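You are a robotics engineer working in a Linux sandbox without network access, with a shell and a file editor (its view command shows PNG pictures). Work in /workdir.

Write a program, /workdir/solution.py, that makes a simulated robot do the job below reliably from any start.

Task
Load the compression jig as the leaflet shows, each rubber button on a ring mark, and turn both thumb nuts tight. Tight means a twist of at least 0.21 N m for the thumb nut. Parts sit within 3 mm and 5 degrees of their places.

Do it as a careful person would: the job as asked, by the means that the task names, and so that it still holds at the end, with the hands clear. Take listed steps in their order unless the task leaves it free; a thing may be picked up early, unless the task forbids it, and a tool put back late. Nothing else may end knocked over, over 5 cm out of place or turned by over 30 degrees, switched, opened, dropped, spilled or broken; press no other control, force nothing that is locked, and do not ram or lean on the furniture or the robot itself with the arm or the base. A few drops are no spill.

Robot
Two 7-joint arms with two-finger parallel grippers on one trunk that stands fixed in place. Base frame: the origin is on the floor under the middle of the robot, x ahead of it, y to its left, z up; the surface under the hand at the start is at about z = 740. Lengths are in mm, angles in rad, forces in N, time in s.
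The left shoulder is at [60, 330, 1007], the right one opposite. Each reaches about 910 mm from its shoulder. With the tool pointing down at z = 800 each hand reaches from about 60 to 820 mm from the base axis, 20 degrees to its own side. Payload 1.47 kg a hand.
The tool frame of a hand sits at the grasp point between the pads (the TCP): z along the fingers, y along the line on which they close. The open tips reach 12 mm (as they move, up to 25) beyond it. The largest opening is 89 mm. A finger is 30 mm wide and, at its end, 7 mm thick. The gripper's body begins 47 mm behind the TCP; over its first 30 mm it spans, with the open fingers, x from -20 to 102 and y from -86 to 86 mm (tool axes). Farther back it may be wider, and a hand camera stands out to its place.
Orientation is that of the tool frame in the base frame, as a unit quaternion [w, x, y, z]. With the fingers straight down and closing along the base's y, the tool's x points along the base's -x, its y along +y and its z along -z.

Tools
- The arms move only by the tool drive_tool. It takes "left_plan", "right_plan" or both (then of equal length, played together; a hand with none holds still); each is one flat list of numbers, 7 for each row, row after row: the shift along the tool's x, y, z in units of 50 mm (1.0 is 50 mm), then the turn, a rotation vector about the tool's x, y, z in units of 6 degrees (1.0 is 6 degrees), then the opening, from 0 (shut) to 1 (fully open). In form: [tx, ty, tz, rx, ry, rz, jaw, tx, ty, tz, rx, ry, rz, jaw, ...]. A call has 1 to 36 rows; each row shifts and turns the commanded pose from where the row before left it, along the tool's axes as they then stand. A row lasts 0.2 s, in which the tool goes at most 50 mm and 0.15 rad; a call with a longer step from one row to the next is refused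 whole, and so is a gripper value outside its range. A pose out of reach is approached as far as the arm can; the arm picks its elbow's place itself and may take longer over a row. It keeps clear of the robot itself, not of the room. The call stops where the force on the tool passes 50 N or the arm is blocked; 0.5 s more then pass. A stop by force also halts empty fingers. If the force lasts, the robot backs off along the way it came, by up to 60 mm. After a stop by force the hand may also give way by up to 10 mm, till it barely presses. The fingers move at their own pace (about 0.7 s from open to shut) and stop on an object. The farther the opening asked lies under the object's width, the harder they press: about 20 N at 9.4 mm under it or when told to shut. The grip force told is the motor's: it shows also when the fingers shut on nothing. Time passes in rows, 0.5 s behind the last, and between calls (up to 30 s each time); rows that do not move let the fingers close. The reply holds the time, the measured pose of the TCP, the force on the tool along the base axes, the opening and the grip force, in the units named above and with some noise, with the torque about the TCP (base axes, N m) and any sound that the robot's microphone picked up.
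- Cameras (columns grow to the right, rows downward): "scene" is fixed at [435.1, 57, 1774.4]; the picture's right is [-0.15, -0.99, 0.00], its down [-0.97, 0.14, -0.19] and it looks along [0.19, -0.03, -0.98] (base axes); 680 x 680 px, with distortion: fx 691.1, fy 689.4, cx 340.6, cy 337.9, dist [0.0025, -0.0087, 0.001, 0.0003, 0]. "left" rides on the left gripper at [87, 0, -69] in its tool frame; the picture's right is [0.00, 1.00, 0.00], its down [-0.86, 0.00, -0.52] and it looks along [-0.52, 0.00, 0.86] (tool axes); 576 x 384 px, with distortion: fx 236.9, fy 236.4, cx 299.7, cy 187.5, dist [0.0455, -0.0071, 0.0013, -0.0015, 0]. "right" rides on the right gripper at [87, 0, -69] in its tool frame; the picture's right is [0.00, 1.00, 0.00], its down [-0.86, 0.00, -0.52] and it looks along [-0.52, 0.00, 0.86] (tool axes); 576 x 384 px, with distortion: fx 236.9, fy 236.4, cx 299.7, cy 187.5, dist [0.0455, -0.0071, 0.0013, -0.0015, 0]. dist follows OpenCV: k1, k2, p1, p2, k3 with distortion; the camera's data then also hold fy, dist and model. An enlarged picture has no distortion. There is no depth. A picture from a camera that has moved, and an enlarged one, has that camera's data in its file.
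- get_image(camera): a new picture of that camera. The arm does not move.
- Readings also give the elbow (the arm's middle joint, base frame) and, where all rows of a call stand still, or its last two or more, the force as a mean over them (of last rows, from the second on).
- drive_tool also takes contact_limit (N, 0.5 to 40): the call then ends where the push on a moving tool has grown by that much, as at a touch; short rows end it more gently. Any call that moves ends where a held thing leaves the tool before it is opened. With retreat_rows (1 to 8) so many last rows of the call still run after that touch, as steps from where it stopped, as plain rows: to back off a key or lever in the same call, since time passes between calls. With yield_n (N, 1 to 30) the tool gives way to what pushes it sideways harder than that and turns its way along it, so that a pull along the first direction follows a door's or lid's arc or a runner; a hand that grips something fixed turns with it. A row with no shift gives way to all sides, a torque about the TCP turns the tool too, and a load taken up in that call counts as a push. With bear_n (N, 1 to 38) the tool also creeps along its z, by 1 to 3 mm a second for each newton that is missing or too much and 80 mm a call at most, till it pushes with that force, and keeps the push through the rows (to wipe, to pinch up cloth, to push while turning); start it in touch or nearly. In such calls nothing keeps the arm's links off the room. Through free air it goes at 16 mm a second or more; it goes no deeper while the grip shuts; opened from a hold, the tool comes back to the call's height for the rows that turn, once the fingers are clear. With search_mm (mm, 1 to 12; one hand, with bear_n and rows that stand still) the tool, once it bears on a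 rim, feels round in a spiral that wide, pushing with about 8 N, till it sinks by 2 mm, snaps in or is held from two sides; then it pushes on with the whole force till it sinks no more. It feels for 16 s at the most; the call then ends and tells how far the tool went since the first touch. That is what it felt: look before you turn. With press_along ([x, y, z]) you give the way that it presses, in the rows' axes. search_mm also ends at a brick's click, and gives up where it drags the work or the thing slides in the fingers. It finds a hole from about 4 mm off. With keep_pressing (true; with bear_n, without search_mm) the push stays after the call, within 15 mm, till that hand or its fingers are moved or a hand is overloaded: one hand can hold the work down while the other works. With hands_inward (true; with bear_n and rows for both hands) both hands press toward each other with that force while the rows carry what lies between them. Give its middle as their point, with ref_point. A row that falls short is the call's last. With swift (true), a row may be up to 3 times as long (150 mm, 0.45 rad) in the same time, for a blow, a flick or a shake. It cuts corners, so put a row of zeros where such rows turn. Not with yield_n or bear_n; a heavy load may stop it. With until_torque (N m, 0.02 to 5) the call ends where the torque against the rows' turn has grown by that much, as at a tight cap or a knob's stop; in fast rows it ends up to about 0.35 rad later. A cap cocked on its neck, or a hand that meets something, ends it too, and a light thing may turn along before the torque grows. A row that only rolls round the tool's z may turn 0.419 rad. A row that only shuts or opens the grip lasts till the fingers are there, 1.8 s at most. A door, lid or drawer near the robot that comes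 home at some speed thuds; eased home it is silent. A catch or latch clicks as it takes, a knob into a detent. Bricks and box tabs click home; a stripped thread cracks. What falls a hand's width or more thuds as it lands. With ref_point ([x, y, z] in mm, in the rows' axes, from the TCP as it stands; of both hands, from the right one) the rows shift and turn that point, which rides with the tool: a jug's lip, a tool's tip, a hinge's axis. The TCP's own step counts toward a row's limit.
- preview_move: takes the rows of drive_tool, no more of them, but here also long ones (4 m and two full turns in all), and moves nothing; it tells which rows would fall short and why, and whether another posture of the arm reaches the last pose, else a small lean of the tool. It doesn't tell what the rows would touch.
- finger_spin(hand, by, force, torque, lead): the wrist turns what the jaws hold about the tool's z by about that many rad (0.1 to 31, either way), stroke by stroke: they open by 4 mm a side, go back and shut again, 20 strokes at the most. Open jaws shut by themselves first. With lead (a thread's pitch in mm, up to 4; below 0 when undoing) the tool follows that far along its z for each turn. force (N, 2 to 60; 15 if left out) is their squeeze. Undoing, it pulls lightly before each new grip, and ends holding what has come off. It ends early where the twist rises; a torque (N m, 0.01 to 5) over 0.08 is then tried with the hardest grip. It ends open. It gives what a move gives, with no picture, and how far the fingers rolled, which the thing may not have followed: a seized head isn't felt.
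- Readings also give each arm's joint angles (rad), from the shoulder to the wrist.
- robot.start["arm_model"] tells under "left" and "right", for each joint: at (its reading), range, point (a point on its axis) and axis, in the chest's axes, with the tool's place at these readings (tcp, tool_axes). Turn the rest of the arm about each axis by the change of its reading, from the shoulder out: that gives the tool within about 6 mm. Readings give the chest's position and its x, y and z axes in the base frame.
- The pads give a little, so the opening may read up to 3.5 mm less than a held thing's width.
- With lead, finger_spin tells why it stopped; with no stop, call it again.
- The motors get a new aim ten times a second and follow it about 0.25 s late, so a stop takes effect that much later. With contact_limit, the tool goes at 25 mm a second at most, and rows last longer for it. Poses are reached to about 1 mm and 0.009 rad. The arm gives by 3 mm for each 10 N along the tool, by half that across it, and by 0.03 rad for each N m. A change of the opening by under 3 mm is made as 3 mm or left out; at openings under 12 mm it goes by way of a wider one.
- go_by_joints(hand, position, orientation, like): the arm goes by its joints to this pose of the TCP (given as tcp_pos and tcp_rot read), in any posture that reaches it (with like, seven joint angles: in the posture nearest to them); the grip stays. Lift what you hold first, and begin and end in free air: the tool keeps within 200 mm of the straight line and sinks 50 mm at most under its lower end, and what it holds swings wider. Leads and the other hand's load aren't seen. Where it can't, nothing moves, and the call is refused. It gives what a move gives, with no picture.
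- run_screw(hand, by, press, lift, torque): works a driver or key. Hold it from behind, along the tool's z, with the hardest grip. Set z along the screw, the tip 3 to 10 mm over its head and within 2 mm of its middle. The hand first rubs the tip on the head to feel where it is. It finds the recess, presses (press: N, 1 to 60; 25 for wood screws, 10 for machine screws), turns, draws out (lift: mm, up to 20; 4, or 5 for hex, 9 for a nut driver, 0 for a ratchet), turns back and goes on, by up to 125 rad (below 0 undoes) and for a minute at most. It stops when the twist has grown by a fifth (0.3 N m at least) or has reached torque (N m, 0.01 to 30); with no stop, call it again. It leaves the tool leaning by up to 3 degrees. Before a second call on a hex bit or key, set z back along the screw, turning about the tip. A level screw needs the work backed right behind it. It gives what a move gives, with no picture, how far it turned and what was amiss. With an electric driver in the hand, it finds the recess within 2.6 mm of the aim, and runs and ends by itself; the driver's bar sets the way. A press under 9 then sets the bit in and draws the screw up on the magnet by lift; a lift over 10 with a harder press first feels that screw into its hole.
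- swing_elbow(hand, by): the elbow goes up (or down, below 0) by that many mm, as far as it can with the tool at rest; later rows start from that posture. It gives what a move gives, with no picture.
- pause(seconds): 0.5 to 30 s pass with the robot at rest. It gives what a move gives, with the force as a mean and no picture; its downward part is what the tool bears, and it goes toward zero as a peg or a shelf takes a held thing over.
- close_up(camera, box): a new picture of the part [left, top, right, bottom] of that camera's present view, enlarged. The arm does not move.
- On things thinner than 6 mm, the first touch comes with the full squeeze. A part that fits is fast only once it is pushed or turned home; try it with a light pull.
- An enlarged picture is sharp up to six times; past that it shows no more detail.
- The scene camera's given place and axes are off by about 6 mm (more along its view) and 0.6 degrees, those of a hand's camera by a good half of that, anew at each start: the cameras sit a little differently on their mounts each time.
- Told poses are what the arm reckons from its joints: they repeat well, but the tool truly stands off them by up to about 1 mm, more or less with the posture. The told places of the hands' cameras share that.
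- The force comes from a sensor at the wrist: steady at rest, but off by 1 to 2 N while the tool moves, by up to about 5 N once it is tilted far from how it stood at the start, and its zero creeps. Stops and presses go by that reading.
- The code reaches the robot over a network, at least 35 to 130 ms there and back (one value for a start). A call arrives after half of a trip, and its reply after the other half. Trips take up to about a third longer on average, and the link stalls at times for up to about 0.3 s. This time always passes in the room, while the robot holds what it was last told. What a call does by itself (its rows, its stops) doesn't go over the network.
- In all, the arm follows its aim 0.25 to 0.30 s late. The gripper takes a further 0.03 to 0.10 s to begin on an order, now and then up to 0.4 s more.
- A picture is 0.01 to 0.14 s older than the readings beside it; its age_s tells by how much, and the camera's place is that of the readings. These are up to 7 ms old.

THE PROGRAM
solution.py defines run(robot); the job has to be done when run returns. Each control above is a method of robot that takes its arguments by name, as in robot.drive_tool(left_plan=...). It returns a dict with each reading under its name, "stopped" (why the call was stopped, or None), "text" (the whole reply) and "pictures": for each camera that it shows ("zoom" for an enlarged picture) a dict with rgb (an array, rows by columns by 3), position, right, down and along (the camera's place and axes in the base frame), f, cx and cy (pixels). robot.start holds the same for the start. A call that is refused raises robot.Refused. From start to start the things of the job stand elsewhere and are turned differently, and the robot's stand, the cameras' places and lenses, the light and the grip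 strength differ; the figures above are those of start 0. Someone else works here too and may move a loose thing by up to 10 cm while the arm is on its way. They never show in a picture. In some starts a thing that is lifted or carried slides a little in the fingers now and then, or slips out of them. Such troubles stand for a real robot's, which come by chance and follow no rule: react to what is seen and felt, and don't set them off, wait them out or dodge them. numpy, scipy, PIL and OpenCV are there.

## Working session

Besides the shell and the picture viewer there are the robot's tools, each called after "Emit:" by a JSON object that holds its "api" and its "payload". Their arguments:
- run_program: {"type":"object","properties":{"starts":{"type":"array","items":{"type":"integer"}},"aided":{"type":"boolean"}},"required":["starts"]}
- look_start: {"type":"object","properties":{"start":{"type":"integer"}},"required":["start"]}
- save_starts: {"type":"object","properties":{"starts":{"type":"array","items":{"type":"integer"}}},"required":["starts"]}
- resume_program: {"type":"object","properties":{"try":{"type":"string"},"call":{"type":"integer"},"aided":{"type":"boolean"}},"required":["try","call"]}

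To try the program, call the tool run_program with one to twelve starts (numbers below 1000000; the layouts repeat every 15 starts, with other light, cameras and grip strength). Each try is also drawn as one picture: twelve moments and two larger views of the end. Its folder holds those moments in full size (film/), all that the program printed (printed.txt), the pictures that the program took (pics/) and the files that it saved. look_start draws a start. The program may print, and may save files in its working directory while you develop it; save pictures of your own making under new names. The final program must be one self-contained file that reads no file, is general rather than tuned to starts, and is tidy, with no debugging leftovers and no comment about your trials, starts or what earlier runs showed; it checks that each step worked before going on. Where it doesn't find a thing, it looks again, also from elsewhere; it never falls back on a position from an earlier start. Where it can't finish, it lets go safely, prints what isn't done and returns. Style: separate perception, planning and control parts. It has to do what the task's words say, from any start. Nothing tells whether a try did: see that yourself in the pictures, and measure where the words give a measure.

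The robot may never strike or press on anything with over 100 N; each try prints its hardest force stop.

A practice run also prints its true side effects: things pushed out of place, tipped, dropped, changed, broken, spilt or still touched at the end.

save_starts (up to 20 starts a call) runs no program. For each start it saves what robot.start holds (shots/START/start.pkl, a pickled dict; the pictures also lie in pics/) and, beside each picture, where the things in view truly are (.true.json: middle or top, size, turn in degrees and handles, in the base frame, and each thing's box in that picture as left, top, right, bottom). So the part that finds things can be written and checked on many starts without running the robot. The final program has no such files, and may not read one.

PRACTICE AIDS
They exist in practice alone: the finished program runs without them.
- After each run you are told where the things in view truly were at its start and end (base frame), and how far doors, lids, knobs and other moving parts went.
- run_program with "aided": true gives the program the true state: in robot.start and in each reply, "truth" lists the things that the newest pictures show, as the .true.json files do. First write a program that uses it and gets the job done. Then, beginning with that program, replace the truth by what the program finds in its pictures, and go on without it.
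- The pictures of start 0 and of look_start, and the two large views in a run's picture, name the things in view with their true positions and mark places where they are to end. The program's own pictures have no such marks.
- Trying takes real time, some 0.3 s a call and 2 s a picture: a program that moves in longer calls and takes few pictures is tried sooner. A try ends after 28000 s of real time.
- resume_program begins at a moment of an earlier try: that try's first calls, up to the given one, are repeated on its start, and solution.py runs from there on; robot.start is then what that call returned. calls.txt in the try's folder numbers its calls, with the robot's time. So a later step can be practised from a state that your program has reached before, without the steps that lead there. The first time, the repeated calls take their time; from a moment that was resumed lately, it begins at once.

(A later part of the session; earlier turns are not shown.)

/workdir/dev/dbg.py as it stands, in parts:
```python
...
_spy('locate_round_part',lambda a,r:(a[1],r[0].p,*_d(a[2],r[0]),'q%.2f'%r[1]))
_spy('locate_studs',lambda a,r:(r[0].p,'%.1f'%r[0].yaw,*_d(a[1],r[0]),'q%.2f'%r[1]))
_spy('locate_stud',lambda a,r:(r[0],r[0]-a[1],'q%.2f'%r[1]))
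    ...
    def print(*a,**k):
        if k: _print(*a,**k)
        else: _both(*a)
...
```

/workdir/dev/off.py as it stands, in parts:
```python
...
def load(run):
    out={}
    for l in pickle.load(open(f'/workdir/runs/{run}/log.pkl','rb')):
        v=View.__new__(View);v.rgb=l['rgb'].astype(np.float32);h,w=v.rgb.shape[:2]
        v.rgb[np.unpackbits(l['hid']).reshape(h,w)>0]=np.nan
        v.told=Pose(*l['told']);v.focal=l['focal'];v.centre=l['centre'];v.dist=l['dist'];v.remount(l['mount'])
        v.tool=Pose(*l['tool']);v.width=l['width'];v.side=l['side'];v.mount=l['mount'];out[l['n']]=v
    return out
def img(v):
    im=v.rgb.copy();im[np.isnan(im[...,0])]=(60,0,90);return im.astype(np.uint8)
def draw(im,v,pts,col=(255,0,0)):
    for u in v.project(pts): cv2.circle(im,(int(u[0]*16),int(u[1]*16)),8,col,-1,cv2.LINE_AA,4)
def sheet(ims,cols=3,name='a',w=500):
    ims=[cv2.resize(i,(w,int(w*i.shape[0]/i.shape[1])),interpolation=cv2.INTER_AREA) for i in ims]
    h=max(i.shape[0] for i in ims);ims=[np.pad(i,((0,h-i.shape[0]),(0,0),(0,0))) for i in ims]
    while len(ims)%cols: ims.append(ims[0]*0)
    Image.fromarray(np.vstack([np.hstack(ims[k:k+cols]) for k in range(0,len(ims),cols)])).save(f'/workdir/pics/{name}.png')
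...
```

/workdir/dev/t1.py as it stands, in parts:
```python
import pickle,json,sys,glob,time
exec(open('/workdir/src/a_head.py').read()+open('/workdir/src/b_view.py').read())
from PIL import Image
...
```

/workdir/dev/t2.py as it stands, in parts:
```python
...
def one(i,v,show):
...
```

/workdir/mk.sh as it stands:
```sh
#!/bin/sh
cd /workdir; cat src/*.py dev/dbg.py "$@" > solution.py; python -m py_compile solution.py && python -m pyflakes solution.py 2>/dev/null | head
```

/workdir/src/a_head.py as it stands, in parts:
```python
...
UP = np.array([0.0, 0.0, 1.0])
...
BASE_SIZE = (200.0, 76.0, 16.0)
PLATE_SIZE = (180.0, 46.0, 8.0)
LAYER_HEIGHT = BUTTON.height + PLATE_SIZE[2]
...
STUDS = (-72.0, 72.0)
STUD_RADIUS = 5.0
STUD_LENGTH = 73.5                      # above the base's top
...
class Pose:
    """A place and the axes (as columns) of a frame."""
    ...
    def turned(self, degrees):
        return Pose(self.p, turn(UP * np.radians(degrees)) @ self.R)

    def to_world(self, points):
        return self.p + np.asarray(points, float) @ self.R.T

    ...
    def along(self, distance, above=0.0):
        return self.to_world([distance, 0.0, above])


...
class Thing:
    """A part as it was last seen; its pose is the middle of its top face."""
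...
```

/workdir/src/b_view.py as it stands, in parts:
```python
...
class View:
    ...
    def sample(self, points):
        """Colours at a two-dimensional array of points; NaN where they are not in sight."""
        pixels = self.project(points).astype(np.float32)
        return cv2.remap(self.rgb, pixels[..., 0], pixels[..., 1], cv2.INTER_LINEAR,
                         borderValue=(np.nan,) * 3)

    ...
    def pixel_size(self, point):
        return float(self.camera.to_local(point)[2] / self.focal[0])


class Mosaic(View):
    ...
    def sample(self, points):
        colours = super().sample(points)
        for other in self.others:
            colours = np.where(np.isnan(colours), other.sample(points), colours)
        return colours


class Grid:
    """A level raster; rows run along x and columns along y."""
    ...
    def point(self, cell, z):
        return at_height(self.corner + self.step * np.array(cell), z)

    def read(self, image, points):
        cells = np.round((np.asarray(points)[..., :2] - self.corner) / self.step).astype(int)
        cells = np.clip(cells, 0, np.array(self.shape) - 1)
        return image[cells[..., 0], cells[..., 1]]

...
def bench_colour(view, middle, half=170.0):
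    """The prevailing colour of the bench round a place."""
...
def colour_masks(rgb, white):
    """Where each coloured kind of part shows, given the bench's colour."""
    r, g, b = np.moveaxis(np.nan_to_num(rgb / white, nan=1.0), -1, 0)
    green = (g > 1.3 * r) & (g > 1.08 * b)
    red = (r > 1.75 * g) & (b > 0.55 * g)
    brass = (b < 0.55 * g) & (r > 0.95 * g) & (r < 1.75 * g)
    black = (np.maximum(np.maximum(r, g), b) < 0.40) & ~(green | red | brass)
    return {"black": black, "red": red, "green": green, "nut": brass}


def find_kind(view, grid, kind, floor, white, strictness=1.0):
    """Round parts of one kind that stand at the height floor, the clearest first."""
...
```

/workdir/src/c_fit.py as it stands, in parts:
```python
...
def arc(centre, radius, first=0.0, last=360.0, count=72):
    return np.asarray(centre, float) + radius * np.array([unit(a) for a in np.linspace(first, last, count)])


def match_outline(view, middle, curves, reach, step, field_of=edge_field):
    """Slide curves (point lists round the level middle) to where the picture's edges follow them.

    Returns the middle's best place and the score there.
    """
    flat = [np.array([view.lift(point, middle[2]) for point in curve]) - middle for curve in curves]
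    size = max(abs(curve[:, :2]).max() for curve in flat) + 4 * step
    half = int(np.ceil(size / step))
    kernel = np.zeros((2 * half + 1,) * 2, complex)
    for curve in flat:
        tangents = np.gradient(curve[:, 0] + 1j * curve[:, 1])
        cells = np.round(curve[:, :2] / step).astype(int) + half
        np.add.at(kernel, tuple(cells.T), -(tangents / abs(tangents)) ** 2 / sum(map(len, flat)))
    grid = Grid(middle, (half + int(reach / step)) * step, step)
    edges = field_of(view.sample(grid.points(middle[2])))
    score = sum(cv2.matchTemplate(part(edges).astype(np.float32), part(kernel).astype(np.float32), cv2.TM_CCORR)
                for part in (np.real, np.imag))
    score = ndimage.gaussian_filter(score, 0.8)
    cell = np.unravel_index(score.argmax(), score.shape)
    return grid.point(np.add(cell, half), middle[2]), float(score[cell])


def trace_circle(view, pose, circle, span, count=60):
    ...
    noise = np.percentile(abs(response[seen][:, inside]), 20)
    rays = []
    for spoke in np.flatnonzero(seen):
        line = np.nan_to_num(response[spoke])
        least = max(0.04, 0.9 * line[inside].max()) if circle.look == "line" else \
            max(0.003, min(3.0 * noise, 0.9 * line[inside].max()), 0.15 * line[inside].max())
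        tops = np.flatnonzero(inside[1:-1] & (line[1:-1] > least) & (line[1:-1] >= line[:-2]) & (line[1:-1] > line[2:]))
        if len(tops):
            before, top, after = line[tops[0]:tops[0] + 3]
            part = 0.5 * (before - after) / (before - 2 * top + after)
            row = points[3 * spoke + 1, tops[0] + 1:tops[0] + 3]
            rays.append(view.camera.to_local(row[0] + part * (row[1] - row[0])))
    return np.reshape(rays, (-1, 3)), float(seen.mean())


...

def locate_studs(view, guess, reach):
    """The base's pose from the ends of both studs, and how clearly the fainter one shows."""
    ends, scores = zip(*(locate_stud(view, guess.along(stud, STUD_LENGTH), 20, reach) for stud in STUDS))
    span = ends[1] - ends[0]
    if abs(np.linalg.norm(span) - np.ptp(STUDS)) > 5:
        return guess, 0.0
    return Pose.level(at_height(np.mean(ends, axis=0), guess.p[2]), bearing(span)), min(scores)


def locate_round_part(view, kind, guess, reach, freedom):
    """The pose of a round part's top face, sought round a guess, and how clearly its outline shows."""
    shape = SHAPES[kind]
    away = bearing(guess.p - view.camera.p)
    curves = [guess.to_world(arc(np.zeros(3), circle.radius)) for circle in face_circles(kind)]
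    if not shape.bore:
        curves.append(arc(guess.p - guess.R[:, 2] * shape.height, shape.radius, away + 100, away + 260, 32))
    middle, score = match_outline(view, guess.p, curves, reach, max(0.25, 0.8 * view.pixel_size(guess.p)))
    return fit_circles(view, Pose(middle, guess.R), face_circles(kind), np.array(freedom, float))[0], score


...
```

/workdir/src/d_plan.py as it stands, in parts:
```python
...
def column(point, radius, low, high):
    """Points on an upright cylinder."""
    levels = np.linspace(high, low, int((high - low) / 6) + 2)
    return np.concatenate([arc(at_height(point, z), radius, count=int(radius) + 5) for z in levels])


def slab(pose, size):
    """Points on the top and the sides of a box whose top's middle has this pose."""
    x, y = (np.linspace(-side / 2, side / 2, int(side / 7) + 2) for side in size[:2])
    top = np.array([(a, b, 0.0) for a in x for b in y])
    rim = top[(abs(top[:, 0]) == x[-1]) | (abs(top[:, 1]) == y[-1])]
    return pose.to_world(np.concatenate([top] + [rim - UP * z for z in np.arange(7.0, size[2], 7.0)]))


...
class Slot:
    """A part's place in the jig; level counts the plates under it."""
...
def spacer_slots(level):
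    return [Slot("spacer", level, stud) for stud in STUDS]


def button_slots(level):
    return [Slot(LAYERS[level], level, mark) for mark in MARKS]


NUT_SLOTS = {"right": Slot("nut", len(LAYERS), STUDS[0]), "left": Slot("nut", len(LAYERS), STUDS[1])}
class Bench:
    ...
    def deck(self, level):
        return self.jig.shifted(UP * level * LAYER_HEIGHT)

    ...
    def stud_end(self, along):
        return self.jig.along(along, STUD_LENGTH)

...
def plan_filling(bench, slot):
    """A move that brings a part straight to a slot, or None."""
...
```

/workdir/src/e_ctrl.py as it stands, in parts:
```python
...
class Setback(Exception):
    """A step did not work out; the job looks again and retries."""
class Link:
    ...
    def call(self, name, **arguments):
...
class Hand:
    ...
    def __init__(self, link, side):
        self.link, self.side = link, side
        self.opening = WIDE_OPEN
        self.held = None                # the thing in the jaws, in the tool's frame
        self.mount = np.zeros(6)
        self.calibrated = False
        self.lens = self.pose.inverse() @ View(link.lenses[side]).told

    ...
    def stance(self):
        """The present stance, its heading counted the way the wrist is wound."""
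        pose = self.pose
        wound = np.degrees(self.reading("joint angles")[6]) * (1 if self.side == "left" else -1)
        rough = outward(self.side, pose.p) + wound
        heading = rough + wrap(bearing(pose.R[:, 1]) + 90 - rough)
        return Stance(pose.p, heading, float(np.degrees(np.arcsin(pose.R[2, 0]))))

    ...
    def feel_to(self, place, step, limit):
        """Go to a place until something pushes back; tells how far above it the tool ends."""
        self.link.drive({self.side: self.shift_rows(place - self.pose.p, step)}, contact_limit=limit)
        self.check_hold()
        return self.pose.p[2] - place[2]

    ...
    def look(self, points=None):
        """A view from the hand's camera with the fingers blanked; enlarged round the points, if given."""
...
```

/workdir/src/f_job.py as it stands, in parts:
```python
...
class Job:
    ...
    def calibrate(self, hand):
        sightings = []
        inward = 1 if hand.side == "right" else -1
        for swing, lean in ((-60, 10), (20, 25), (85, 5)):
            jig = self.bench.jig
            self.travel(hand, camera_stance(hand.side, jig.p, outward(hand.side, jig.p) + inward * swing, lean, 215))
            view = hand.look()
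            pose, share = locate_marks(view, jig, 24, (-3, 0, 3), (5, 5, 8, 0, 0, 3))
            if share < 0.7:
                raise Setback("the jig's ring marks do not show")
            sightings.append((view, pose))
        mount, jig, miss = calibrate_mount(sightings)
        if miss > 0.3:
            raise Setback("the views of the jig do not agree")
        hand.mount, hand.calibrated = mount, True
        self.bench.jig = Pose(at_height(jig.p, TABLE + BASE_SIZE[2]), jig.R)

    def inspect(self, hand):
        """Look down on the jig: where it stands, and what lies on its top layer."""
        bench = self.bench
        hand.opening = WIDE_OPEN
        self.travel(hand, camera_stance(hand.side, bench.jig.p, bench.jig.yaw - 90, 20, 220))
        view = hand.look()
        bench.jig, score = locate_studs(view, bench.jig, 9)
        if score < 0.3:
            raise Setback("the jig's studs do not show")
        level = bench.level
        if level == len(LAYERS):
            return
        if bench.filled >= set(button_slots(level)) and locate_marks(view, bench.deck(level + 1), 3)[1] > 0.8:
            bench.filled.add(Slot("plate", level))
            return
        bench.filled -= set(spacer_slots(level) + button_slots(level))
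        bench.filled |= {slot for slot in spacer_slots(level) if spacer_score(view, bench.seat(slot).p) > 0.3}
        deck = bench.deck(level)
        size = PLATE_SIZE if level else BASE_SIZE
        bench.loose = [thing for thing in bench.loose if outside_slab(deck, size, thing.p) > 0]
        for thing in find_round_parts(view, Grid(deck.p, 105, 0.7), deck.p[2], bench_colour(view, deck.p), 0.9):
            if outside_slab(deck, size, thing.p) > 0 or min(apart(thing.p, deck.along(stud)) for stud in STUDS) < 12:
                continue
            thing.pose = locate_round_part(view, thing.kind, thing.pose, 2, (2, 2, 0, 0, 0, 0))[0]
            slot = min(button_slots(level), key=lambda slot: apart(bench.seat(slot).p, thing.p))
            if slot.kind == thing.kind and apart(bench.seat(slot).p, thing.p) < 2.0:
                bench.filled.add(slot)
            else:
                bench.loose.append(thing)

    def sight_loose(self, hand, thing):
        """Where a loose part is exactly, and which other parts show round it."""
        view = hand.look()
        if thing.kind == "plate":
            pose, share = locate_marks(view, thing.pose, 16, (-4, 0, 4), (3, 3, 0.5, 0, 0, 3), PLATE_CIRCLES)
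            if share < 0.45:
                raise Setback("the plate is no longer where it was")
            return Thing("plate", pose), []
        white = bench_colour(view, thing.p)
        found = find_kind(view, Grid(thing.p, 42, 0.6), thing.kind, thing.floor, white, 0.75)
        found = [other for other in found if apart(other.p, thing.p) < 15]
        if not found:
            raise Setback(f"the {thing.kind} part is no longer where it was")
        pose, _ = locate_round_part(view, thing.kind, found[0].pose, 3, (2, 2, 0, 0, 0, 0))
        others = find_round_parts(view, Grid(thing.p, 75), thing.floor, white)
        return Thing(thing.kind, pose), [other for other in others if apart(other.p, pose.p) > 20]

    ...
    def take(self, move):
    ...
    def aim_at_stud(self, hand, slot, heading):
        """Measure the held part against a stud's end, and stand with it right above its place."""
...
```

```bash
cd /workdir; grep -n 'studs' runs/014_start3007/log.txt | cut -c1-200; sed -n '/#28 look/,/#35/p' runs/014_start3007/log.txt | cut -c1-200; cat > dev/q3.py <<'E'
exec(open('/workdir/dev/off.py').read())
V=load('014_start3007');v=V[52];p=np.array([659,-95,757.])
w=bench_colour(v,p);print(w);c=v.sample(arc(p,10,count=12)[None])[0]/w;print(c)
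E
python dev/q3.py
```

```text
77:    = locate_studs [758.71 -13.6  756.  ] 89.5 [ 1.78 -0.29  0.  ] [ 0.    0.   -0.23] q0.50
93:    = locate_studs [758.71 -13.6  756.  ] 89.5 [0. 0. 0.] [0. 0. 0.] q0.00
94:!! Setback: the jig's studs do not show
98:    = locate_studs [759.01 -13.3  756.  ] 89.7 [ 0.3 -0.3  0. ] [0.   0.   0.24] q0.45
114:    = locate_studs [758.71 -13.3  756.  ] 89.5 [-0.    0.29  0.  ] [ 0.    0.   -0.23] q0.50
130:    = locate_studs [759.01 -13.3  756.  ] 89.8 [ 0.  -0.3  0. ] [0.   0.   0.24] q0.51
146:    = locate_studs [759.01 -13.3  756.  ] 89.8 [0. 0. 0.] [0. 0. 0.] q0.00
147:!! Setback: the jig's studs do not show
151:    = locate_studs [758.72 -13.3  756.  ] 89.5 [-0.    0.29  0.  ] [ 0.    0.   -0.23] q0.51
  #28 look r f758
    = locate_round_part spacer [731.98 -94.65 853.1 ] [0.68 0.36 1.41] [0. 0. 0.] q0.60
    = locate_stud [758.8  -85.58 829.5 ] [0. 0. 0.] q0.55
  #29 drive r t59 n8 [752.6 -88.3 864.5] F [0.5, -0.1, -0.2] T [0.02, 0.09, 0.02] w 24.1 27.7 j4,7 1.506 -0.211  
  #30 drive r t61 n8 [752.3 -88.5 853.9] F [0.1, 0.2, -0.2] T [-0.01, 0.03, 0.0] w 24.1 28.2 j4,7 1.511 -0.218 {'contact_limit': 5.0} 
  #31 drive r t66 n18 [751.7 -88.1 786.9] F [-0.1, -0.2, 0.5] T [0.02, 0.02, 0.01] w 24.1 28.2 j4,7 1.51 -0.244 {'contact_limit': 5.0} 
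  #32 drive r t66 n1 [751.7 -88.1 786.8] F [0.1, -0.1, -0.2] T [0.02, 0.0, 0.01] w 33.7 0.1 j4,7 1.51 -0.244  
  #33 drive r t68 n7 [752.  -89.1 863.1] F [0.3, 0.0, 0.0] T [0.01, 0.03, 0.0] w 33.7 0.1 j4,7 1.515 -0.204  
    = plan_filling l spacer(664,53)>(759,58) l28 h-30/-20 d0 r8.9/9.5
  #34 drive r t73 n18 [ 328.5 -427.9  931. ] F [0.3, -0.1, -0.3] T [0.01, 0.04, 0.01] w 33.7 0.0 j4,7 2.684 -1.196  
  #35 drive l t77 n18 [660.6  56.6 828.5] F [-0.4, -0.5, 1.9] T [0.12, 0.06, -0.03] w 34.0 0.0 j4,7 1.894 -0.084  
[162.58 160.34 144.75]
[[1.24 1.   0.38]
 [1.34 1.14 0.47]
 [1.39 1.32 0.73]
 [1.41 1.41 0.9 ]
 [1.36 1.38 0.85]
 [1.37 1.32 0.73]
 [1.39 1.22 0.57]
 [1.31 1.07 0.42]
 [1.18 0.96 0.35]
 [1.16 0.92 0.33]
 [1.16 0.94 0.32]
 [1.24 1.   0.38]]
```

View /workdir/pics/a.png

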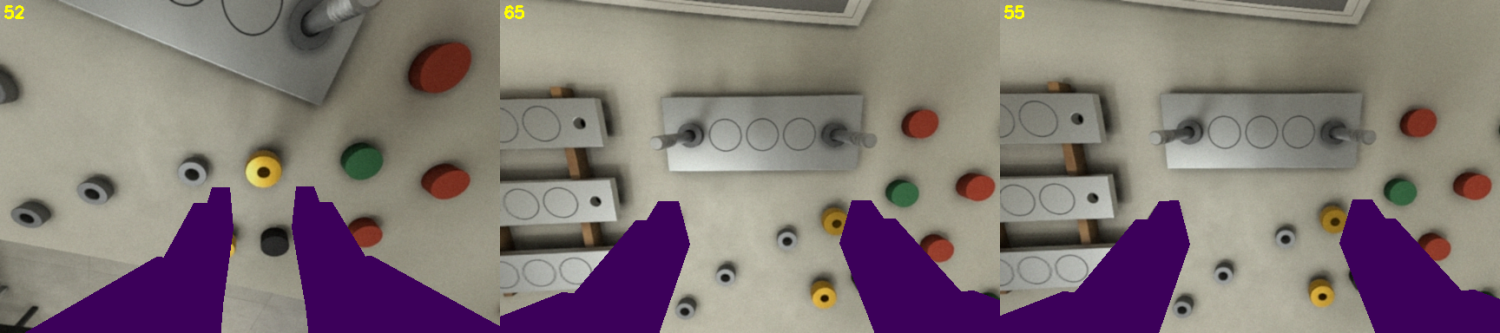

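```bash
cd /workdir; python - <<'E'
p='src/b_view.py';s=open(p).read()
s=s.replace("brass = (b < 0.55 * g) & (r > 0.95 * g)","brass = (b < 0.78 * g) & (r > 0.92 * g)")
s=s.replace("black = (np.maximum(np.maximum(r, g), b) < 0.40) & ~(green | red | brass)","black = (np.maximum(np.maximum(r, g), b) < 0.40) & (np.ptp([r, g, b], axis=0) < 0.11) & ~(green | red)")
s=s.replace("& (r < 1.75 * g)\n","& (r < 1.75 * g) & (r - b > 0.11)\n")
open(p,'w').write(s)
p='src/c_fit.py';s=open(p).read()
s=s.replace('''    return grid.point(np.add(cell, half), middle[2]), float(score[cell])
''','''    around = np.pad(score, 1, mode="edge")[cell[0]:cell[0] + 3, cell[1]:cell[1] + 3]
    between = [summit(*around[:, 1]), summit(*around[1])]
    return grid.point(np.add(cell, between) + half, middle[2]), float(score[cell])
''')
s=s.replace('''def match_outline(''','''def summit(before, top, after):
    """Where a peak lies between three samples of it, from the middle one."""
    return 0.5 * (before - after) / min(before - 2 * top + after, -1e-9)


def match_outline(''')
s=s.replace('''            before, top, after = line[tops[0]:tops[0] + 3]
            part = 0.5 * (before - after) / (before - 2 * top + after)
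''','''            part = summit(*line[tops[0]:tops[0] + 3])
''')
a=s.index('def locate_studs');b=s.index('def locate_round_part')
s=s[:a]+'''def jig_outline(jig, level):
    """The base's edges, the ends of its top plate and the ends of its studs."""
    def edge(start, end):
        return jig.to_world(np.linspace(start, end, int(np.linalg.norm(np.subtract(end, start)) / 0.7)))

    x, y = BASE_SIZE[0] / 2, BASE_SIZE[1] / 2
    curves = [edge((-x, side * y, 0), (x, side * y, 0)) for side in (-1, 1)]
    x, y = (PLATE_SIZE[0] / 2, PLATE_SIZE[1] / 2) if level else (x, y)
    z = level * LAYER_HEIGHT
    curves += [edge((side * x, -y, z), (side * x, y, z)) for side in (-1, 1)]
    return curves + [arc(jig.along(stud, STUD_LENGTH - 0.5), STUD_RADIUS - 0.2, count=45) for stud in STUDS]


def locate_jig(view, guess, level, reach=12.0):
    """The base's pose from its outline, seen from above, and how clearly that shows."""
    step = max(0.4, view.pixel_size(guess.p))
    for turns in (np.arange(-4, 4.1, 1.0), np.arange(-0.6, 0.61, 0.2)):
        tries = []
        for angle in turns:
            pose = guess.turned(angle)
            middle, score = match_outline(view, pose.p, jig_outline(pose, level), reach, step * (2 if reach > 3 else 1))
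            tries.append((Pose(middle, pose.R), score))
        guess, score = max(tries, key=lambda entry: entry[1])
        reach = 3.0
    return guess, score


'''+s[b:]
open(p,'w').write(s)
p='src/e_ctrl.py';s=open(p).read()
s=s.replace('''        self.calibrated = False
''','''        self.white = None               # the bench's colour in this camera
        self.calibrated = False
''')
open(p,'w').write(s)
p='src/f_job.py';s=open(p).read()
s=s.replace('''        view = hand.look()
        bench.jig, score = locate_studs(view, bench.jig, 9)
        if score < 0.3:
            raise Setback("the jig's studs do not show")
        level = bench.level
''','''        view = hand.look(slab(bench.jig, (270, 110, 0)))
        level = bench.level
        jig, score = locate_jig(view, bench.jig, level)
        if score < 0.3:
            raise Setback("the jig is no longer where it was")
        bench.jig = jig
''')
s=s.replace("bench_colour(view, deck.p), 0.9","hand.white, 0.9")
s=s.replace('''        white = bench_colour(view, thing.p)
''','').replace("thing.floor, white","thing.floor, hand.white")
s=s.replace('''        hand.mount, hand.calibrated = mount, True
''','''        hand.mount, hand.calibrated = mount, True
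        hand.white = np.median([bench_colour(view, jig.p) for view, _ in sightings], axis=0)
''')
open(p,'w').write(s)
p='dev/dbg.py';s=open(p).read()
s=s.replace("'locate_studs'","'locate_jig'")
open(p,'w').write(s)
E
cat > dev/q3.py <<'E'
exec(open('/workdir/dev/off.py').read())
V=load('014_start3007');v=V[52];p=np.array([659,-95,757.])
w=bench_colour(v,p);print([(t.p,t.score) for t in find_kind(v,Grid(p,42,.6),'nut',740,w,.75)])
for n in (55,65):
    t=time.time();r=locate_jig(V[n],Pose.level([752,-10,756],92),0);print(r[0].p,r[0].yaw,r[1],time.time()-t)
E
python dev/q3.py; python dev/t2.py; ./mk.sh
```

```text
[(array([659.6, -95.6, 757. ]), 0.9436025023460388)]
[758.68 -14.03 756.  ] 89.8 0.7034578919410706 0.2933056354522705
[758.86 -13.81 756.  ] 90.2 0.6822800636291504 0.29719114303588867
3000 {'black': (0.93,), 'red': (0.96,), 'green': (0.94,), 'spacer': (0.78,), 'nut': (0.97,), 'plate': (0.56,), 'base': (0.72,)} 1.5
3001 {'black': (0.94,), 'red': (0.95,), 'green': (0.93,), 'spacer': (0.77,), 'nut': (0.98,), 'plate': (0.42,), 'base': (0.69,)} 1.5
3002 {'black': (0.94,), 'red': (0.96,), 'green': (0.95,), 'spacer': (0.82,), 'nut': (0.98,), 'plate': (0.51,), 'base': (0.71,)} 1.6
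3003 {'black': (0.93,), 'red': (0.93,), 'green': (0.94,), 'spacer': (0.76,), 'nut': (0.98,), 'plate': (0.48,), 'base': (0.64,)} 1.5
3004 {'black': (0.93,), 'red': (0.96,), 'green': (0.94,), 'spacer': (0.8,), 'nut': (0.98,), 'plate': (0.6,), 'base': (0.53, 0.24)} 1.5
3005 {'black': (0.94,), 'red': (0.96,), 'green': (0.94,), 'spacer': (0.77,), 'nut': (0.98,), 'plate': (0.64,), 'base': (0.68,)} 1.5
3006 {'black': (0.94,), 'red': (0.96,), 'green': (0.95,), 'spacer': (0.78,), 'nut': (0.98,), 'plate': (0.66,), 'base': (0.54,)} 1.8
3007 {'black': (0.94,), 'red': (0.95,), 'green': (0.93,), 'spacer': (0.79,), 'nut': (0.97,), 'plate': (0.5,), 'base': (0.77,)} 1.5
```

Emit:
{"api": "run_program", "payload": {"starts": [3007], "aided": true}}

```text
start 3007: the program ran to its end; ended at 626 s after 317 calls; force stops 0; side effects: none; picture: runs/015_start3007/film.png
truly, at the start (base frame, mm): jig base middle [758.0, -15.0, 785.0], turned -90.0 degrees; rubber button middle [579.0, -139.0, 746.0], turned -91.0 degrees; rubber button middle [815.0, -284.0, 746.0], turned -100.0 degrees; rubber button middle [754.0, -340.0, 746.0], turned -73.0 degrees; spacer ring middle [539.0, 83.0, 745.0], turned -53.0 degrees; spacer ring middle [674.0, -28.0, 745.0], turned -101.0 degrees; steel plate middle [610.0, 229.0, 758.0], turned -89.0 degrees; rubber button middle [623.0, -217.0, 746.0], turned -69.0 degrees; rubber button middle [697.0, -247.0, 746.0], turned -117.0 degrees; rubber button middle [766.0, -179.0, 746.0], turned -93.0 degrees; spacer ring middle [585.0, 31.0, 745.0], turned -53.0 degrees; spacer ring middle [664.0, 51.0, 745.0], turned -90.0 degrees; steel plate middle [690.0, 231.0, 758.0], turned -89.0 degrees; rubber button middle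 [545.0, -292.0, 746.0], turned -64.0 degrees; rubber button middle [690.0, -171.0, 746.0], turned -97.0 degrees; rubber button middle [761.0, -283.0, 746.0], turned -65.0 degrees
truly, at the end (base frame, mm): jig base middle [718.0, -3.0, 785.0], turned -90.0 degrees; spacer ring middle [718.0, 69.0, 801.0], turned -43.0 degrees; steel plate middle [718.0, -3.0, 813.0], turned -90.0 degrees; spacer ring middle [718.0, -74.0, 801.0], turned -63.0 degrees; steel plate middle [717.0, -3.0, 772.0], turned -90.0 degrees; rubber button middle [718.0, 35.0, 803.0], turned 16.0 degrees; rubber button middle [719.0, -2.0, 803.0], turned -38.0 degrees; rubber button middle [718.0, -40.0, 803.0], turned 4.0 degrees; steel plate middle [718.0, -3.0, 793.0], turned -90.0 degrees; thumb nut middle [563.0, -87.0, 748.0], turned -86.0 degrees; thumb nut middle [577.0, -28.0, 748.0], turned -99.0 degrees; locking pin middle [600.0, -460.0, 748.0], turned -90.0 degrees; locking pin middle [600.0, -515.0, 748.0], turned -90.0 degrees; support anvil middle [713.0, -478.0, 771.0], turned -90.0 degrees; loading beam middle [588.0, -720.0, 755.0], turned -90.0 degrees; support anvil middle [713.0, -542.0, 771.0], turned -90.0 degrees
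#161 Setback: the red part is no longer where it was
real 534 s, cpu 26 s
```

View /workdir/runs/015_start3007/film.png

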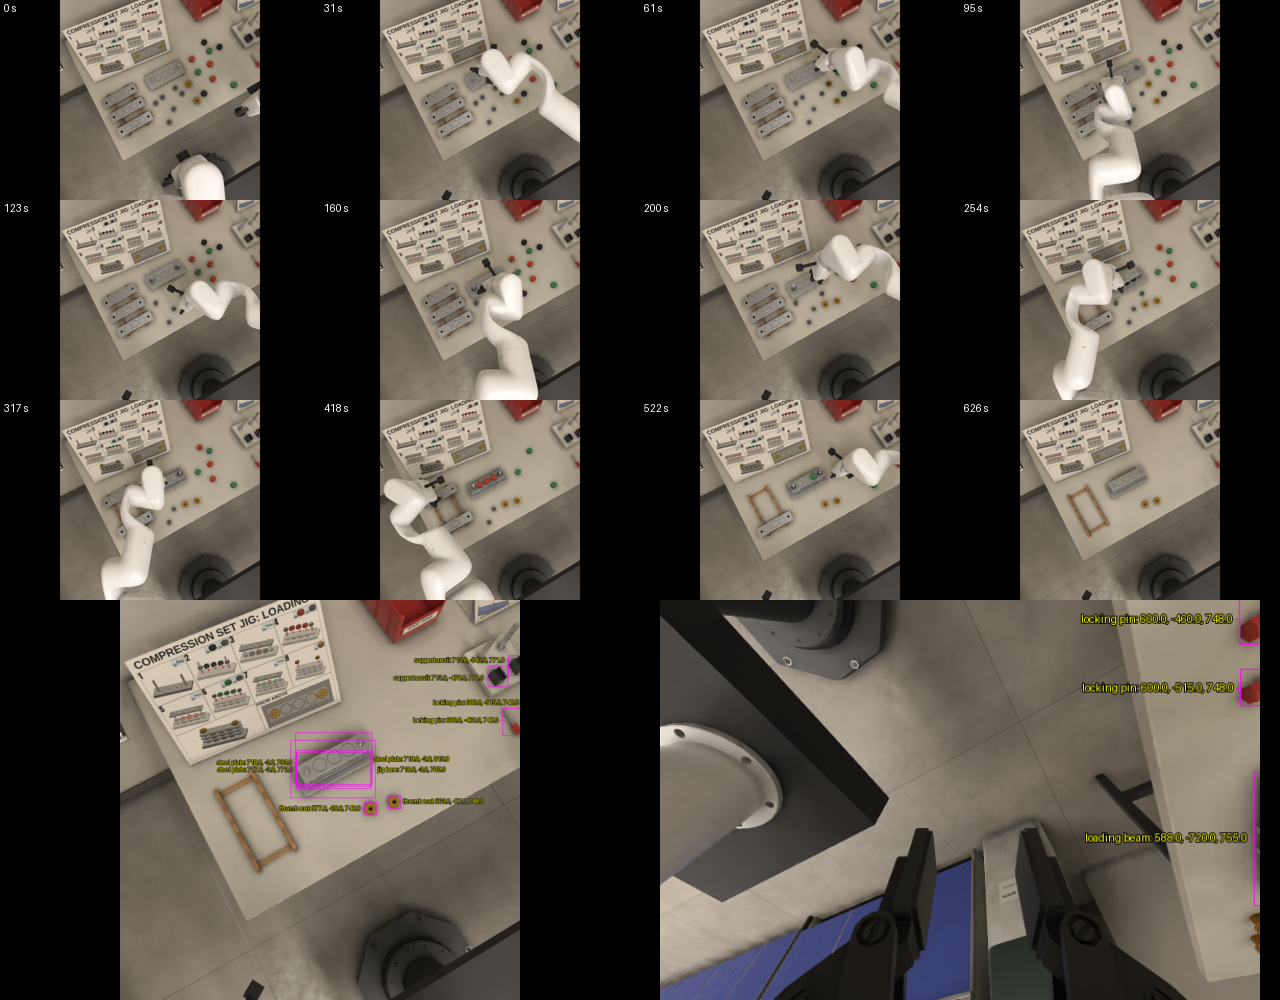

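```bash
cd /workdir; sed -n '/plan_drag/,$p' runs/015_start3007/log.txt | grep -v -e ' drive ' -e find_round -e find_kind -e ' look ' -e survey_b| cut -c5-130 | head -75; sed -n '/plan_filling l plate/,$p' runs/015_start3007/log.txt | head -22 | cut -c1-170; grep -c stopped runs/015_start3007/log.txt
```

```text
= plan_drag [-39.94  12.98   0.  ]
= plan_aside r nut(658,-95)>(577,-27) l4 h20/30 d0 r13.1/15.5
= locate_round_part nut [659.21 -95.4  757.  ] [0.01 0.2  0.  ] [0. 0. 0.] q0.94
= plan_drag [-39.94  12.98   0.  ]
= locate_jig [718.74  -2.67 756.  ] 89.3 [-0.16 -0.27  0.  ] [ 0.   0.  -0.8] q0.72
= spacer_score q0.61
= spacer_score q0.59
= plan_filling l black(579,-138)>(718,-40) l24 h-40/-80 d0 r16.1/9.2
= locate_round_part black [ 580.2  -139.13  752.5 ] [-0.6   0.67  0.  ] [0. 0. 0.] q0.92
= locate_round_part black [712.89  -2.19 852.1 ] [-0.51  0.69 -1.09] [0. 0. 0.] q0.44
= locate_marks [718.85  -3.07 756.  ] [-0.4  -0.12  0.  ] [0.   0.   0.27] q0.58
= plan_filling r black(817,-284)>(718,-2) l16 h0/69 d0 r20.0/9.8
= locate_round_part black [ 815.88 -282.29  752.5 ] [0.08 0.51 0.  ] [0. 0. 0.] q0.90
= locate_round_part black [707.63 -32.13 853.95] [-0.68 -1.15 -0.24] [0. 0. 0.] q0.40
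= locate_marks [719.16  -0.95 756.  ] [ 1.73 -0.4   0.  ] [0.   0.   0.68] q0.96
= plan_filling r black(755,-341)>(719,35) l24 h0/79 d0 r10.5/9.3
= locate_round_part black [ 755.59 -338.67  752.5 ] [ 0.59 -0.07  0.  ] [0. 0. 0.] q0.86
= locate_round_part black [713.58  -2.91 854.81] [-1.3 -1.2 -0.5] [0. 0. 0.] q0.45
= locate_marks [718.74  -1.37 756.  ] [1.29 0.01 0.  ] [0.   0.   0.01] q1.00
= locate_jig [718.45  -2.35 756.  ] 89.7 [0.32 0.29 0.  ] [0.  0.  0.4] q0.72
= locate_marks [719.17  -1.55 772.89] [ 0.8  -0.72 -3.61] [0.   0.   0.35] q0.26
= spacer_score q0.62
= spacer_score q0.65
= locate_round_part black [718.73  -1.72 768.5 ] [ 0.28 -0.07  0.  ] [0. 0. 0.] q0.85
= locate_round_part black [718.78  35.32 768.5 ] [-0.36  0.57  0.  ] [0. 0. 0.] q0.87
= locate_round_part black [718.18 -41.2  768.5 ] [-0.26 -0.35  0.  ] [0. 0. 0.] q0.87
= plan_filling l plate(689,234)>(718,-2) l20 h-89/-90 d0 r15.8/18.6
= locate_marks [690.47 230.48 762.45] [-3.86 -0.58  0.45] [ 0.    0.   -0.17] q0.70
= locate_marks [720.21  33.28 850.21] [ 0.62  0.82 -0.39] [-0.04  0.19 -0.17] q0.78
= locate_stud [718.28 -75.73 829.5 ] [ 0.19 -1.39  0.  ] q0.55
= plan_filling r spacer(632,-42)>(718,-75) l4 h30/19 d0 r16.5/12.1
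= locate_round_part spacer [632.93 -42.76 749.4 ] [-0.27 -0.16  0.  ] [0. 0. 0.] q0.80
= locate_round_part spacer [701.26 -82.09 850.79] [0.44 0.13 0.29] [0. 0. 0.] q0.68
= locate_stud [718.57 -73.47 829.5 ] [0.29 2.27 0.  ] q0.81
= plan_filling l spacer(654,97)>(719,70) l8 h-20/-20 d0 r9.9/12.1
= locate_round_part spacer [654.35  94.43 749.4 ] [ 0.35 -0.17  0.  ] [0. 0. 0.] q0.82
= locate_round_part spacer [700.05  77.77 851.42] [-0.06  0.33  0.22] [0. 0. 0.] q0.64
= locate_stud [718.77  69.41 829.5 ] [-0.51 -1.12  0.  ] q0.82
= plan_filling r red(767,-179)>(718,-40) l8 h10/69 d0 r20.0/8.3
etback: the red part is no longer where it was
= locate_jig [719.11  -1.49 756.  ] 90.1 [ 1.1  -0.69  0.  ] [0.  0.  0.4] q0.73
= spacer_score q0.50
= spacer_score q0.56
= plan_filling r red(803,-249)>(719,-39) l12 h10/70 d0 r18.7/8.0
= locate_round_part red [ 802.6 -247.6  752.5] [0.2 0.2 0. ] [0. 0. 0.] q0.92
= locate_round_part red [711.16 -64.38 854.24] [ 0.03 -1.64  1.03] [0. 0. 0.] q0.41
= locate_marks [718.46  -1.97 776.5 ] [-0.47  0.66  0.  ] [ 0.    0.   -0.16] q0.81
= plan_filling r red(698,-247)>(719,-1) l16 h10/70 d0 r20.0/9.8
= locate_round_part red [ 698.59 -245.54  752.5 ] [-0.01 -0.34  0.  ] [0. 0. 0.] q0.91
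= locate_round_part red [709.52 -30.86 853.24] [-0.77 -1.05  0.04] [0. 0. 0.] q0.44
= locate_marks [718.48  -1.83 776.5 ] [-0.34  0.64  0.  ] [ 0.    0.   -0.07] q0.87
= plan_filling r red(623,-217)>(719,36) l24 h10/80 d0 r20.0/9.3
= locate_round_part red [ 623.96 -216.16  752.5 ] [-0.24 -0.36  0.  ] [0. 0. 0.] q0.90
= locate_round_part red [713.29  -1.57 852.86] [-1.22 -1.53 -0.64] [0. 0. 0.] q0.47
= locate_marks [719.12  -2.27 776.5 ] [-0.77 -0.    0.  ] [ 0.    0.   -0.01] q0.83
= locate_jig [718.72  -3.39 756.  ] 89.5 [-1.9  0.4  0. ] [ 0.   0.  -0.6] q0.81
= locate_marks [719.13  -1.82 795.  ] [ 1.58 -0.4  -2.  ] [0.   0.   0.74] q0.23
= spacer_score q0.61
= spacer_score q0.61
= locate_round_part red [717.89  -2.83 789.  ] [-0.13 -0.14  0.  ] [0. 0. 0.] q0.93
= locate_round_part red [717.47 -41.51 789.  ] [ 0.16 -0.31  0.  ] [0. 0. 0.] q0.92
= locate_round_part red [718.76  35.71 789.  ] [ 0.04 -0.1   0.  ] [0. 0. 0.] q0.92
= plan_filling l plate(770,236)>(718,-3) l20 h-88/-90 d0 r20.0/20.0
= locate_marks [770.55 231.67 762.53] [-4.66 -0.32  0.53] [ 0.    0.   -0.88] q0.72
= locate_marks [719.55  31.75 848.67] [0.14 0.8  0.16] [-0.17  0.   -0.12] q0.79
= locate_stud [718.24 -75.77 829.5 ] [ 0.13 -0.38  0.  ] q0.52
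= plan_filling r spacer(584,33)>(718,-75) l4 h30/19 d0 r16.3/12.1
= locate_round_part spacer [585.7   31.51 749.4 ] [-0.1  -0.29  0.  ] [0. 0. 0.] q0.79
= locate_round_part spacer [701.91 -80.97 852.27] [0.42 0.28 0.68] [0. 0. 0.] q0.65
= locate_stud [718.29 -73.57 829.5 ] [0.06 2.2  0.  ] q0.81
= plan_filling l spacer(538,85)>(719,70) l4 h-30/-20 d0 r20.0/12.1
= locate_round_part spacer [540.38  82.31 749.4 ] [-0.02 -0.29  0.  ] [0. 0. 0.] q0.85
= locate_round_part spacer [702.35  77.59 851.42] [-0.04  0.68  0.42] [0. 0. 0.] q0.65
= locate_stud [718.85  69.61 829.5 ] [-0.65 -0.81  0.  ] q0.79
= plan_filling r green(762,-283)>(717,-40) l8 h0/69 d0 r20.0/8.3
    = plan_filling l plate(689,234)>(718,-2) l20 h-89/-90 d0 r15.8/18.6
  #118 drive l t244 n14 [689.5 242.2 832.9] F [0.6, -0.5, 0.3] T [0.07, 0.08, -0.04] w 55.8 0.0 j4,7 1.464 -1.206  
  #119 look l f237
    = locate_marks [690.47 230.48 762.45] [-3.86 -0.58  0.45] [ 0.    0.   -0.17] q0.70
  #120 drive l t246 n5 [690.6 238.2 787.9] F [0.7, -0.4, 0.5] T [0.06, 0.08, -0.05] w 55.8 0.0 j4,7 1.466 -1.216  
  #121 drive l t247 n6 [691.  238.6 775.7] F [0.7, -0.1, 0.6] T [0.03, 0.09, -0.05] w 55.8 0.0 j4,7 1.463 -1.206 {'contact_limit': 4.0} 
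  #122 drive l t249 n1 [690.6 238.3 775.7] F [1.5, -0.5, 0.2] T [0.07, 0.19, -0.04] w 45.9 27.8 j4,7 1.468 -1.206  
  #123 drive l t251 n4 [690.8 238.8 799.8] F [0.4, -0.3, -4.6] T [0.08, 0.04, -0.03] w 45.9 27.7 j4,7 1.47 -1.206  
  #124 drive l t254 n13 [719.4  41.8 863.8] F [0.7, -0.3, -4.5] T [0.08, 0.08, -0.04] w 45.9 28.1 j4,7 0.981 -1.018  
  #125 look l f237
    = locate_marks [720.21  33.28 850.21] [ 0.62  0.82 -0.39] [-0.04  0.19 -0.17] q0.78
    = locate_stud [718.28 -75.73 829.5 ] [ 0.19 -1.39  0.  ] q0.55
  #126 drive l t256 n9 [717.8   5.  855.1] F [0.4, -0.3, -4.4] T [0.1, 0.06, -0.05] w 45.9 28.0 j4,7 0.874 -0.997  
  #127 drive l t258 n6 [717.7   4.4 846.8] F [0.7, 0.1, -4.7] T [0.06, 0.06, -0.04] w 45.9 28.3 j4,7 0.887 -0.997 {'contact_limit': 5.0} 
  #128 drive l t262 n15 [717.3   4.4 790.3] F [0.6, -0.6, -4.3] T [0.15, 0.08, -0.05] w 45.9 27.6 j4,7 0.925 -1.009 {'contact_limit': 5.0} 
  #129 drive l t263 n1 [717.6   4.2 791.8] F [0.7, -0.3, 0.3] T [0.04, 0.09, -0.04] w 55.8 0.0 j4,7 0.923 -1.009  
  #130 drive l t265 n7 [717.5   4.1 863.1] F [0.4, -0.5, 0.5] T [0.08, 0.04, -0.04] w 55.8 0.1 j4,7 0.867 -1.004  
    = plan_filling r spacer(632,-42)>(718,-75) l4 h30/19 d0 r16.5/12.1
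  #131 drive l t270 n19 [330.6 431.2 933.3] F [0.4, 0.2, 0.2] T [-0.03, 0.06, 0.0] w 55.8 0.0 j4,7 2.627 -0.785  
  #132 drive r t274 n17 [632.7 -43.  824.5] F [0.1, -0.4, -0.3] T [0.07, 0.01, 0.02] w 34.3 0.1 j4,7 1.517 0.005  
  #133 look r f237
    = find_kind spa(633,-43)0.83
0
```

```bash
cd /workdir; grep calibrate_m runs/015_start3007/log.txt; grep -n 'locate_jig' runs/015_start3007/log.txt | tail -1; cat > dev/res.py <<'E'


def resumed(robot,mounts,jig,level=3):
    robot.start['pictures']={c:robot.get_image(camera=c)['pictures'][c] for c in('scene','left','right')}
    job=Job(robot);b=job.bench
    for s,m in mounts.items():
        h=job.hands[s];h.mount=np.array(m[:3]+[x/1000 for x in m[3:]]);h.calibrated=True;h.white=np.array([160.,158,145])
    b.jig=Pose.level([*jig[:2],756],jig[2]);job.home=Pose.level([758,-15,756],90)
    for L in range(level): b.filled|=set(spacer_slots(L)+button_slots(L)+[Slot('plate',L)])
    return job
E
cat > dev/e8.py <<'E'
def _run0(robot):
    job=resumed(robot,{'left':[-.53,-1.07,-3.81,1.54,-3.58,6.4],'right':[-1.72,-.69,4.21,-3.28,-.74,3.95]},(718.5,-2.5,89.8));b=job.bench
    b.loose=[Thing('nut',Pose(np.array([577,-28,757.]))),Thing('nut',Pose(np.array([563,-87,757.])))]
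    slot=NUT_SLOTS['left'];move=plan_filling(b,slot);h=job.take(move)
    job.aim_at_stud(h,slot,move.put.heading)
    print('load',h.load.p,h.held.pose.p,'stud',b.stud_end(slot.along))
    h.look(column(h.load.p,22,h.load.floor-10,h.load.p[2]))
    h.feel_to(h.pose.p-UP*14,1,4);print('load',h.load.p,h.force)
    h.look(column(h.load.p,22,h.load.floor-10,h.load.p[2]))
    for k in range(2):
        r=job.link.call('finger_spin',hand='left',by=6.3,lead=1.5,force=15);print(r['text'][-900:].split('chest')[-1]);print(h.pose.p,h.stance.heading)
        h.look(column(b.stud_end(slot.along),22,815,850))
E
./mk.sh dev/res.py dev/e8.py
```

```text
    = calibrate_mount [-0.5  -1.12 -3.82] [ 1.25 -3.88  5.69] [758.23 -15.79 756.15] 89.6759369467296 0.031793214166960126
    = calibrate_mount [-1.78 -0.61  4.22] [-3.85  0.71 -2.85] [758.99 -13.44 757.05] 90.11879421594597 0.04605259181835031
457:    = locate_jig [718.7   -3.52 756.  ] 89.5 [-0.14 -0.07  0.  ] [0. 0. 0.] q0.71
```

Emit:
{"api": "resume_program", "payload": {"try": "015_start3007", "call": 317, "aided": true}}

```text
start 3007: the program crashed; ended at 631 s after 5 calls; force stops 0; side effects: none; picture: runs/016_start3007/film.png
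truly, at the start (base frame, mm): jig base middle [758.0, -15.0, 785.0], turned -90.0 degrees; rubber button middle [579.0, -139.0, 746.0], turned -91.0 degrees; rubber button middle [815.0, -284.0, 746.0], turned -100.0 degrees; rubber button middle [754.0, -340.0, 746.0], turned -73.0 degrees; spacer ring middle [539.0, 83.0, 745.0], turned -53.0 degrees; spacer ring middle [674.0, -28.0, 745.0], turned -101.0 degrees; steel plate middle [610.0, 229.0, 758.0], turned -89.0 degrees; rubber button middle [623.0, -217.0, 746.0], turned -69.0 degrees; rubber button middle [697.0, -247.0, 746.0], turned -117.0 degrees; rubber button middle [766.0, -179.0, 746.0], turned -93.0 degrees; spacer ring middle [585.0, 31.0, 745.0], turned -53.0 degrees; spacer ring middle [664.0, 51.0, 745.0], turned -90.0 degrees; steel plate middle [690.0, 231.0, 758.0], turned -89.0 degrees; rubber button middle [545.0, -292.0, 746.0], turned -64.0 degrees; rubber button middle [690.0, -171.0, 746.0], turned -97.0 degrees; rubber button middle [761.0, -283.0, 746.0], turned -65.0 degrees
truly, at the end (base frame, mm): jig base middle [718.0, -3.0, 785.0], turned -90.0 degrees; steel plate middle [718.0, -3.0, 813.0], turned -90.0 degrees; steel plate middle [717.0, -3.0, 772.0], turned -90.0 degrees; steel plate middle [718.0, -3.0, 793.0], turned -90.0 degrees; thumb nut middle [563.0, -87.0, 748.0], turned -86.0 degrees; thumb nut middle [577.0, -28.0, 748.0], turned -99.0 degrees; plate rest middle [690.0, 231.0, 747.0], turned -89.0 degrees; locking pin middle [600.0, -460.0, 748.0], turned -90.0 degrees; locking pin middle [600.0, -515.0, 748.0], turned -90.0 degrees; leaflet middle [973.0, 93.0, 873.0], turned -95.0 degrees; support anvil middle [713.0, -478.0, 771.0], turned -90.0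 degrees; loading beam middle [588.0, -720.0, 755.0], turned -90.0 degrees; support anvil middle [713.0, -542.0, 771.0], turned -90.0 degrees
real 5 s, cpu 1 s
Traceback (most recent call last):
  File "solution.py", line 1674, in run
    try: _run0(robot)
         ~~~~~^^^^^^^
  File "solution.py", line 1690, in _run0
    slot=NUT_SLOTS['left'];move=plan_filling(b,slot);h=job.take(move)
                                                       ~~~~~~~~^^^^^^
  File "solution.py", line 1366, in take
    thing, others = self.sight_loose(hand, move.thing)
                    ~~~~~~~~~~~~~~~~^^^^^^^^^^^^^^^^^^
  File "solution.py", line 1334, in sight_loose
    raise Setback(f"the {thing.kind} part is no longer where it was")
<run_path>.Setback: the nut part is no longer where it was
```

```bash
cd /workdir; wc -l src/*; cat runs/016_start3007/log.txt | cut -c1-200; python - <<'E'
exec(open('/workdir/dev/off.py').read())
V=load('016_start3007');v=list(V.values())[0];p=np.array([577,-28,757.]);w=bench_colour(v,p);print(w, v.sample(arc(p,10,count=6)[None])[0])
im=img(v);draw(im,v,arc(p,14));sheet([im],1,w=576)
E
```

```text
  145 src/a_head.py
  241 src/b_view.py
  206 src/c_fit.py
  434 src/d_plan.py
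  178 src/e_ctrl.py
  401 src/f_job.py
 1605 total
    = plan_filling l nut(577,-28)>(718,69) l0 h-30/-20 d0 r10.2/15.1
  #1 drive l t631 n18 [577.7 -27.8 827.4] F [0.4, 0.1, 0.0] T [-0.01, 0.05, 0.0] w 39.4 0.0 j4,7 1.421 -0.379  
  #2 look l f237
    = find_kind 
[190.19 174.97 152.16] [[254.66 254.66 192.47]
 [255.   254.48 206.47]
 [254.74 254.74 184.92]
 [255.   254.5  151.28]
 [254.94 249.65 137.78]
 [254.66 254.66 192.47]]
```

View /workdir/pics/a.png

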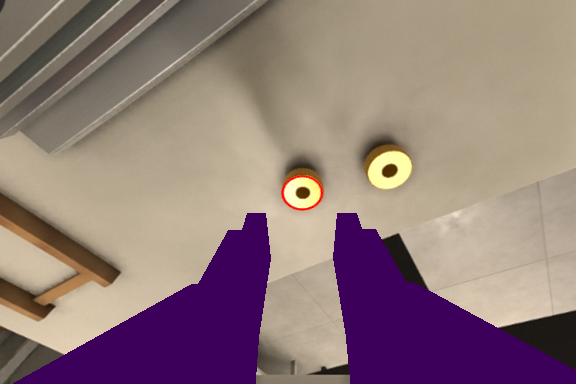

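```bash
cd /workdir; python - <<'E'
p='src/b_view.py';s=open(p).read()
s=s.replace('''    return {"black": black, "red": red, "green": green, "nut": brass}''','''    glare = np.nan_to_num(rgb[..., 0]) > 246
    return {"black": black, "red": red, "green": green, "nut": brass | glare & ~red}''')
open(p,'w').write(s)
E
sed -i "s/\[-.53,-1.07,-3.81,1.54,-3.58,6.4\],'right':\[-1.72,-.69,4.21,-3.28,-.74,3.95\]/[-.5,-1.12,-3.82,1.25,-3.88,5.69],'right':[-1.78,-.61,4.22,-3.85,.71,-2.85]/" dev/e8.py; ./mk.sh dev/res.py dev/e8.py
```

```text
(no output)
```

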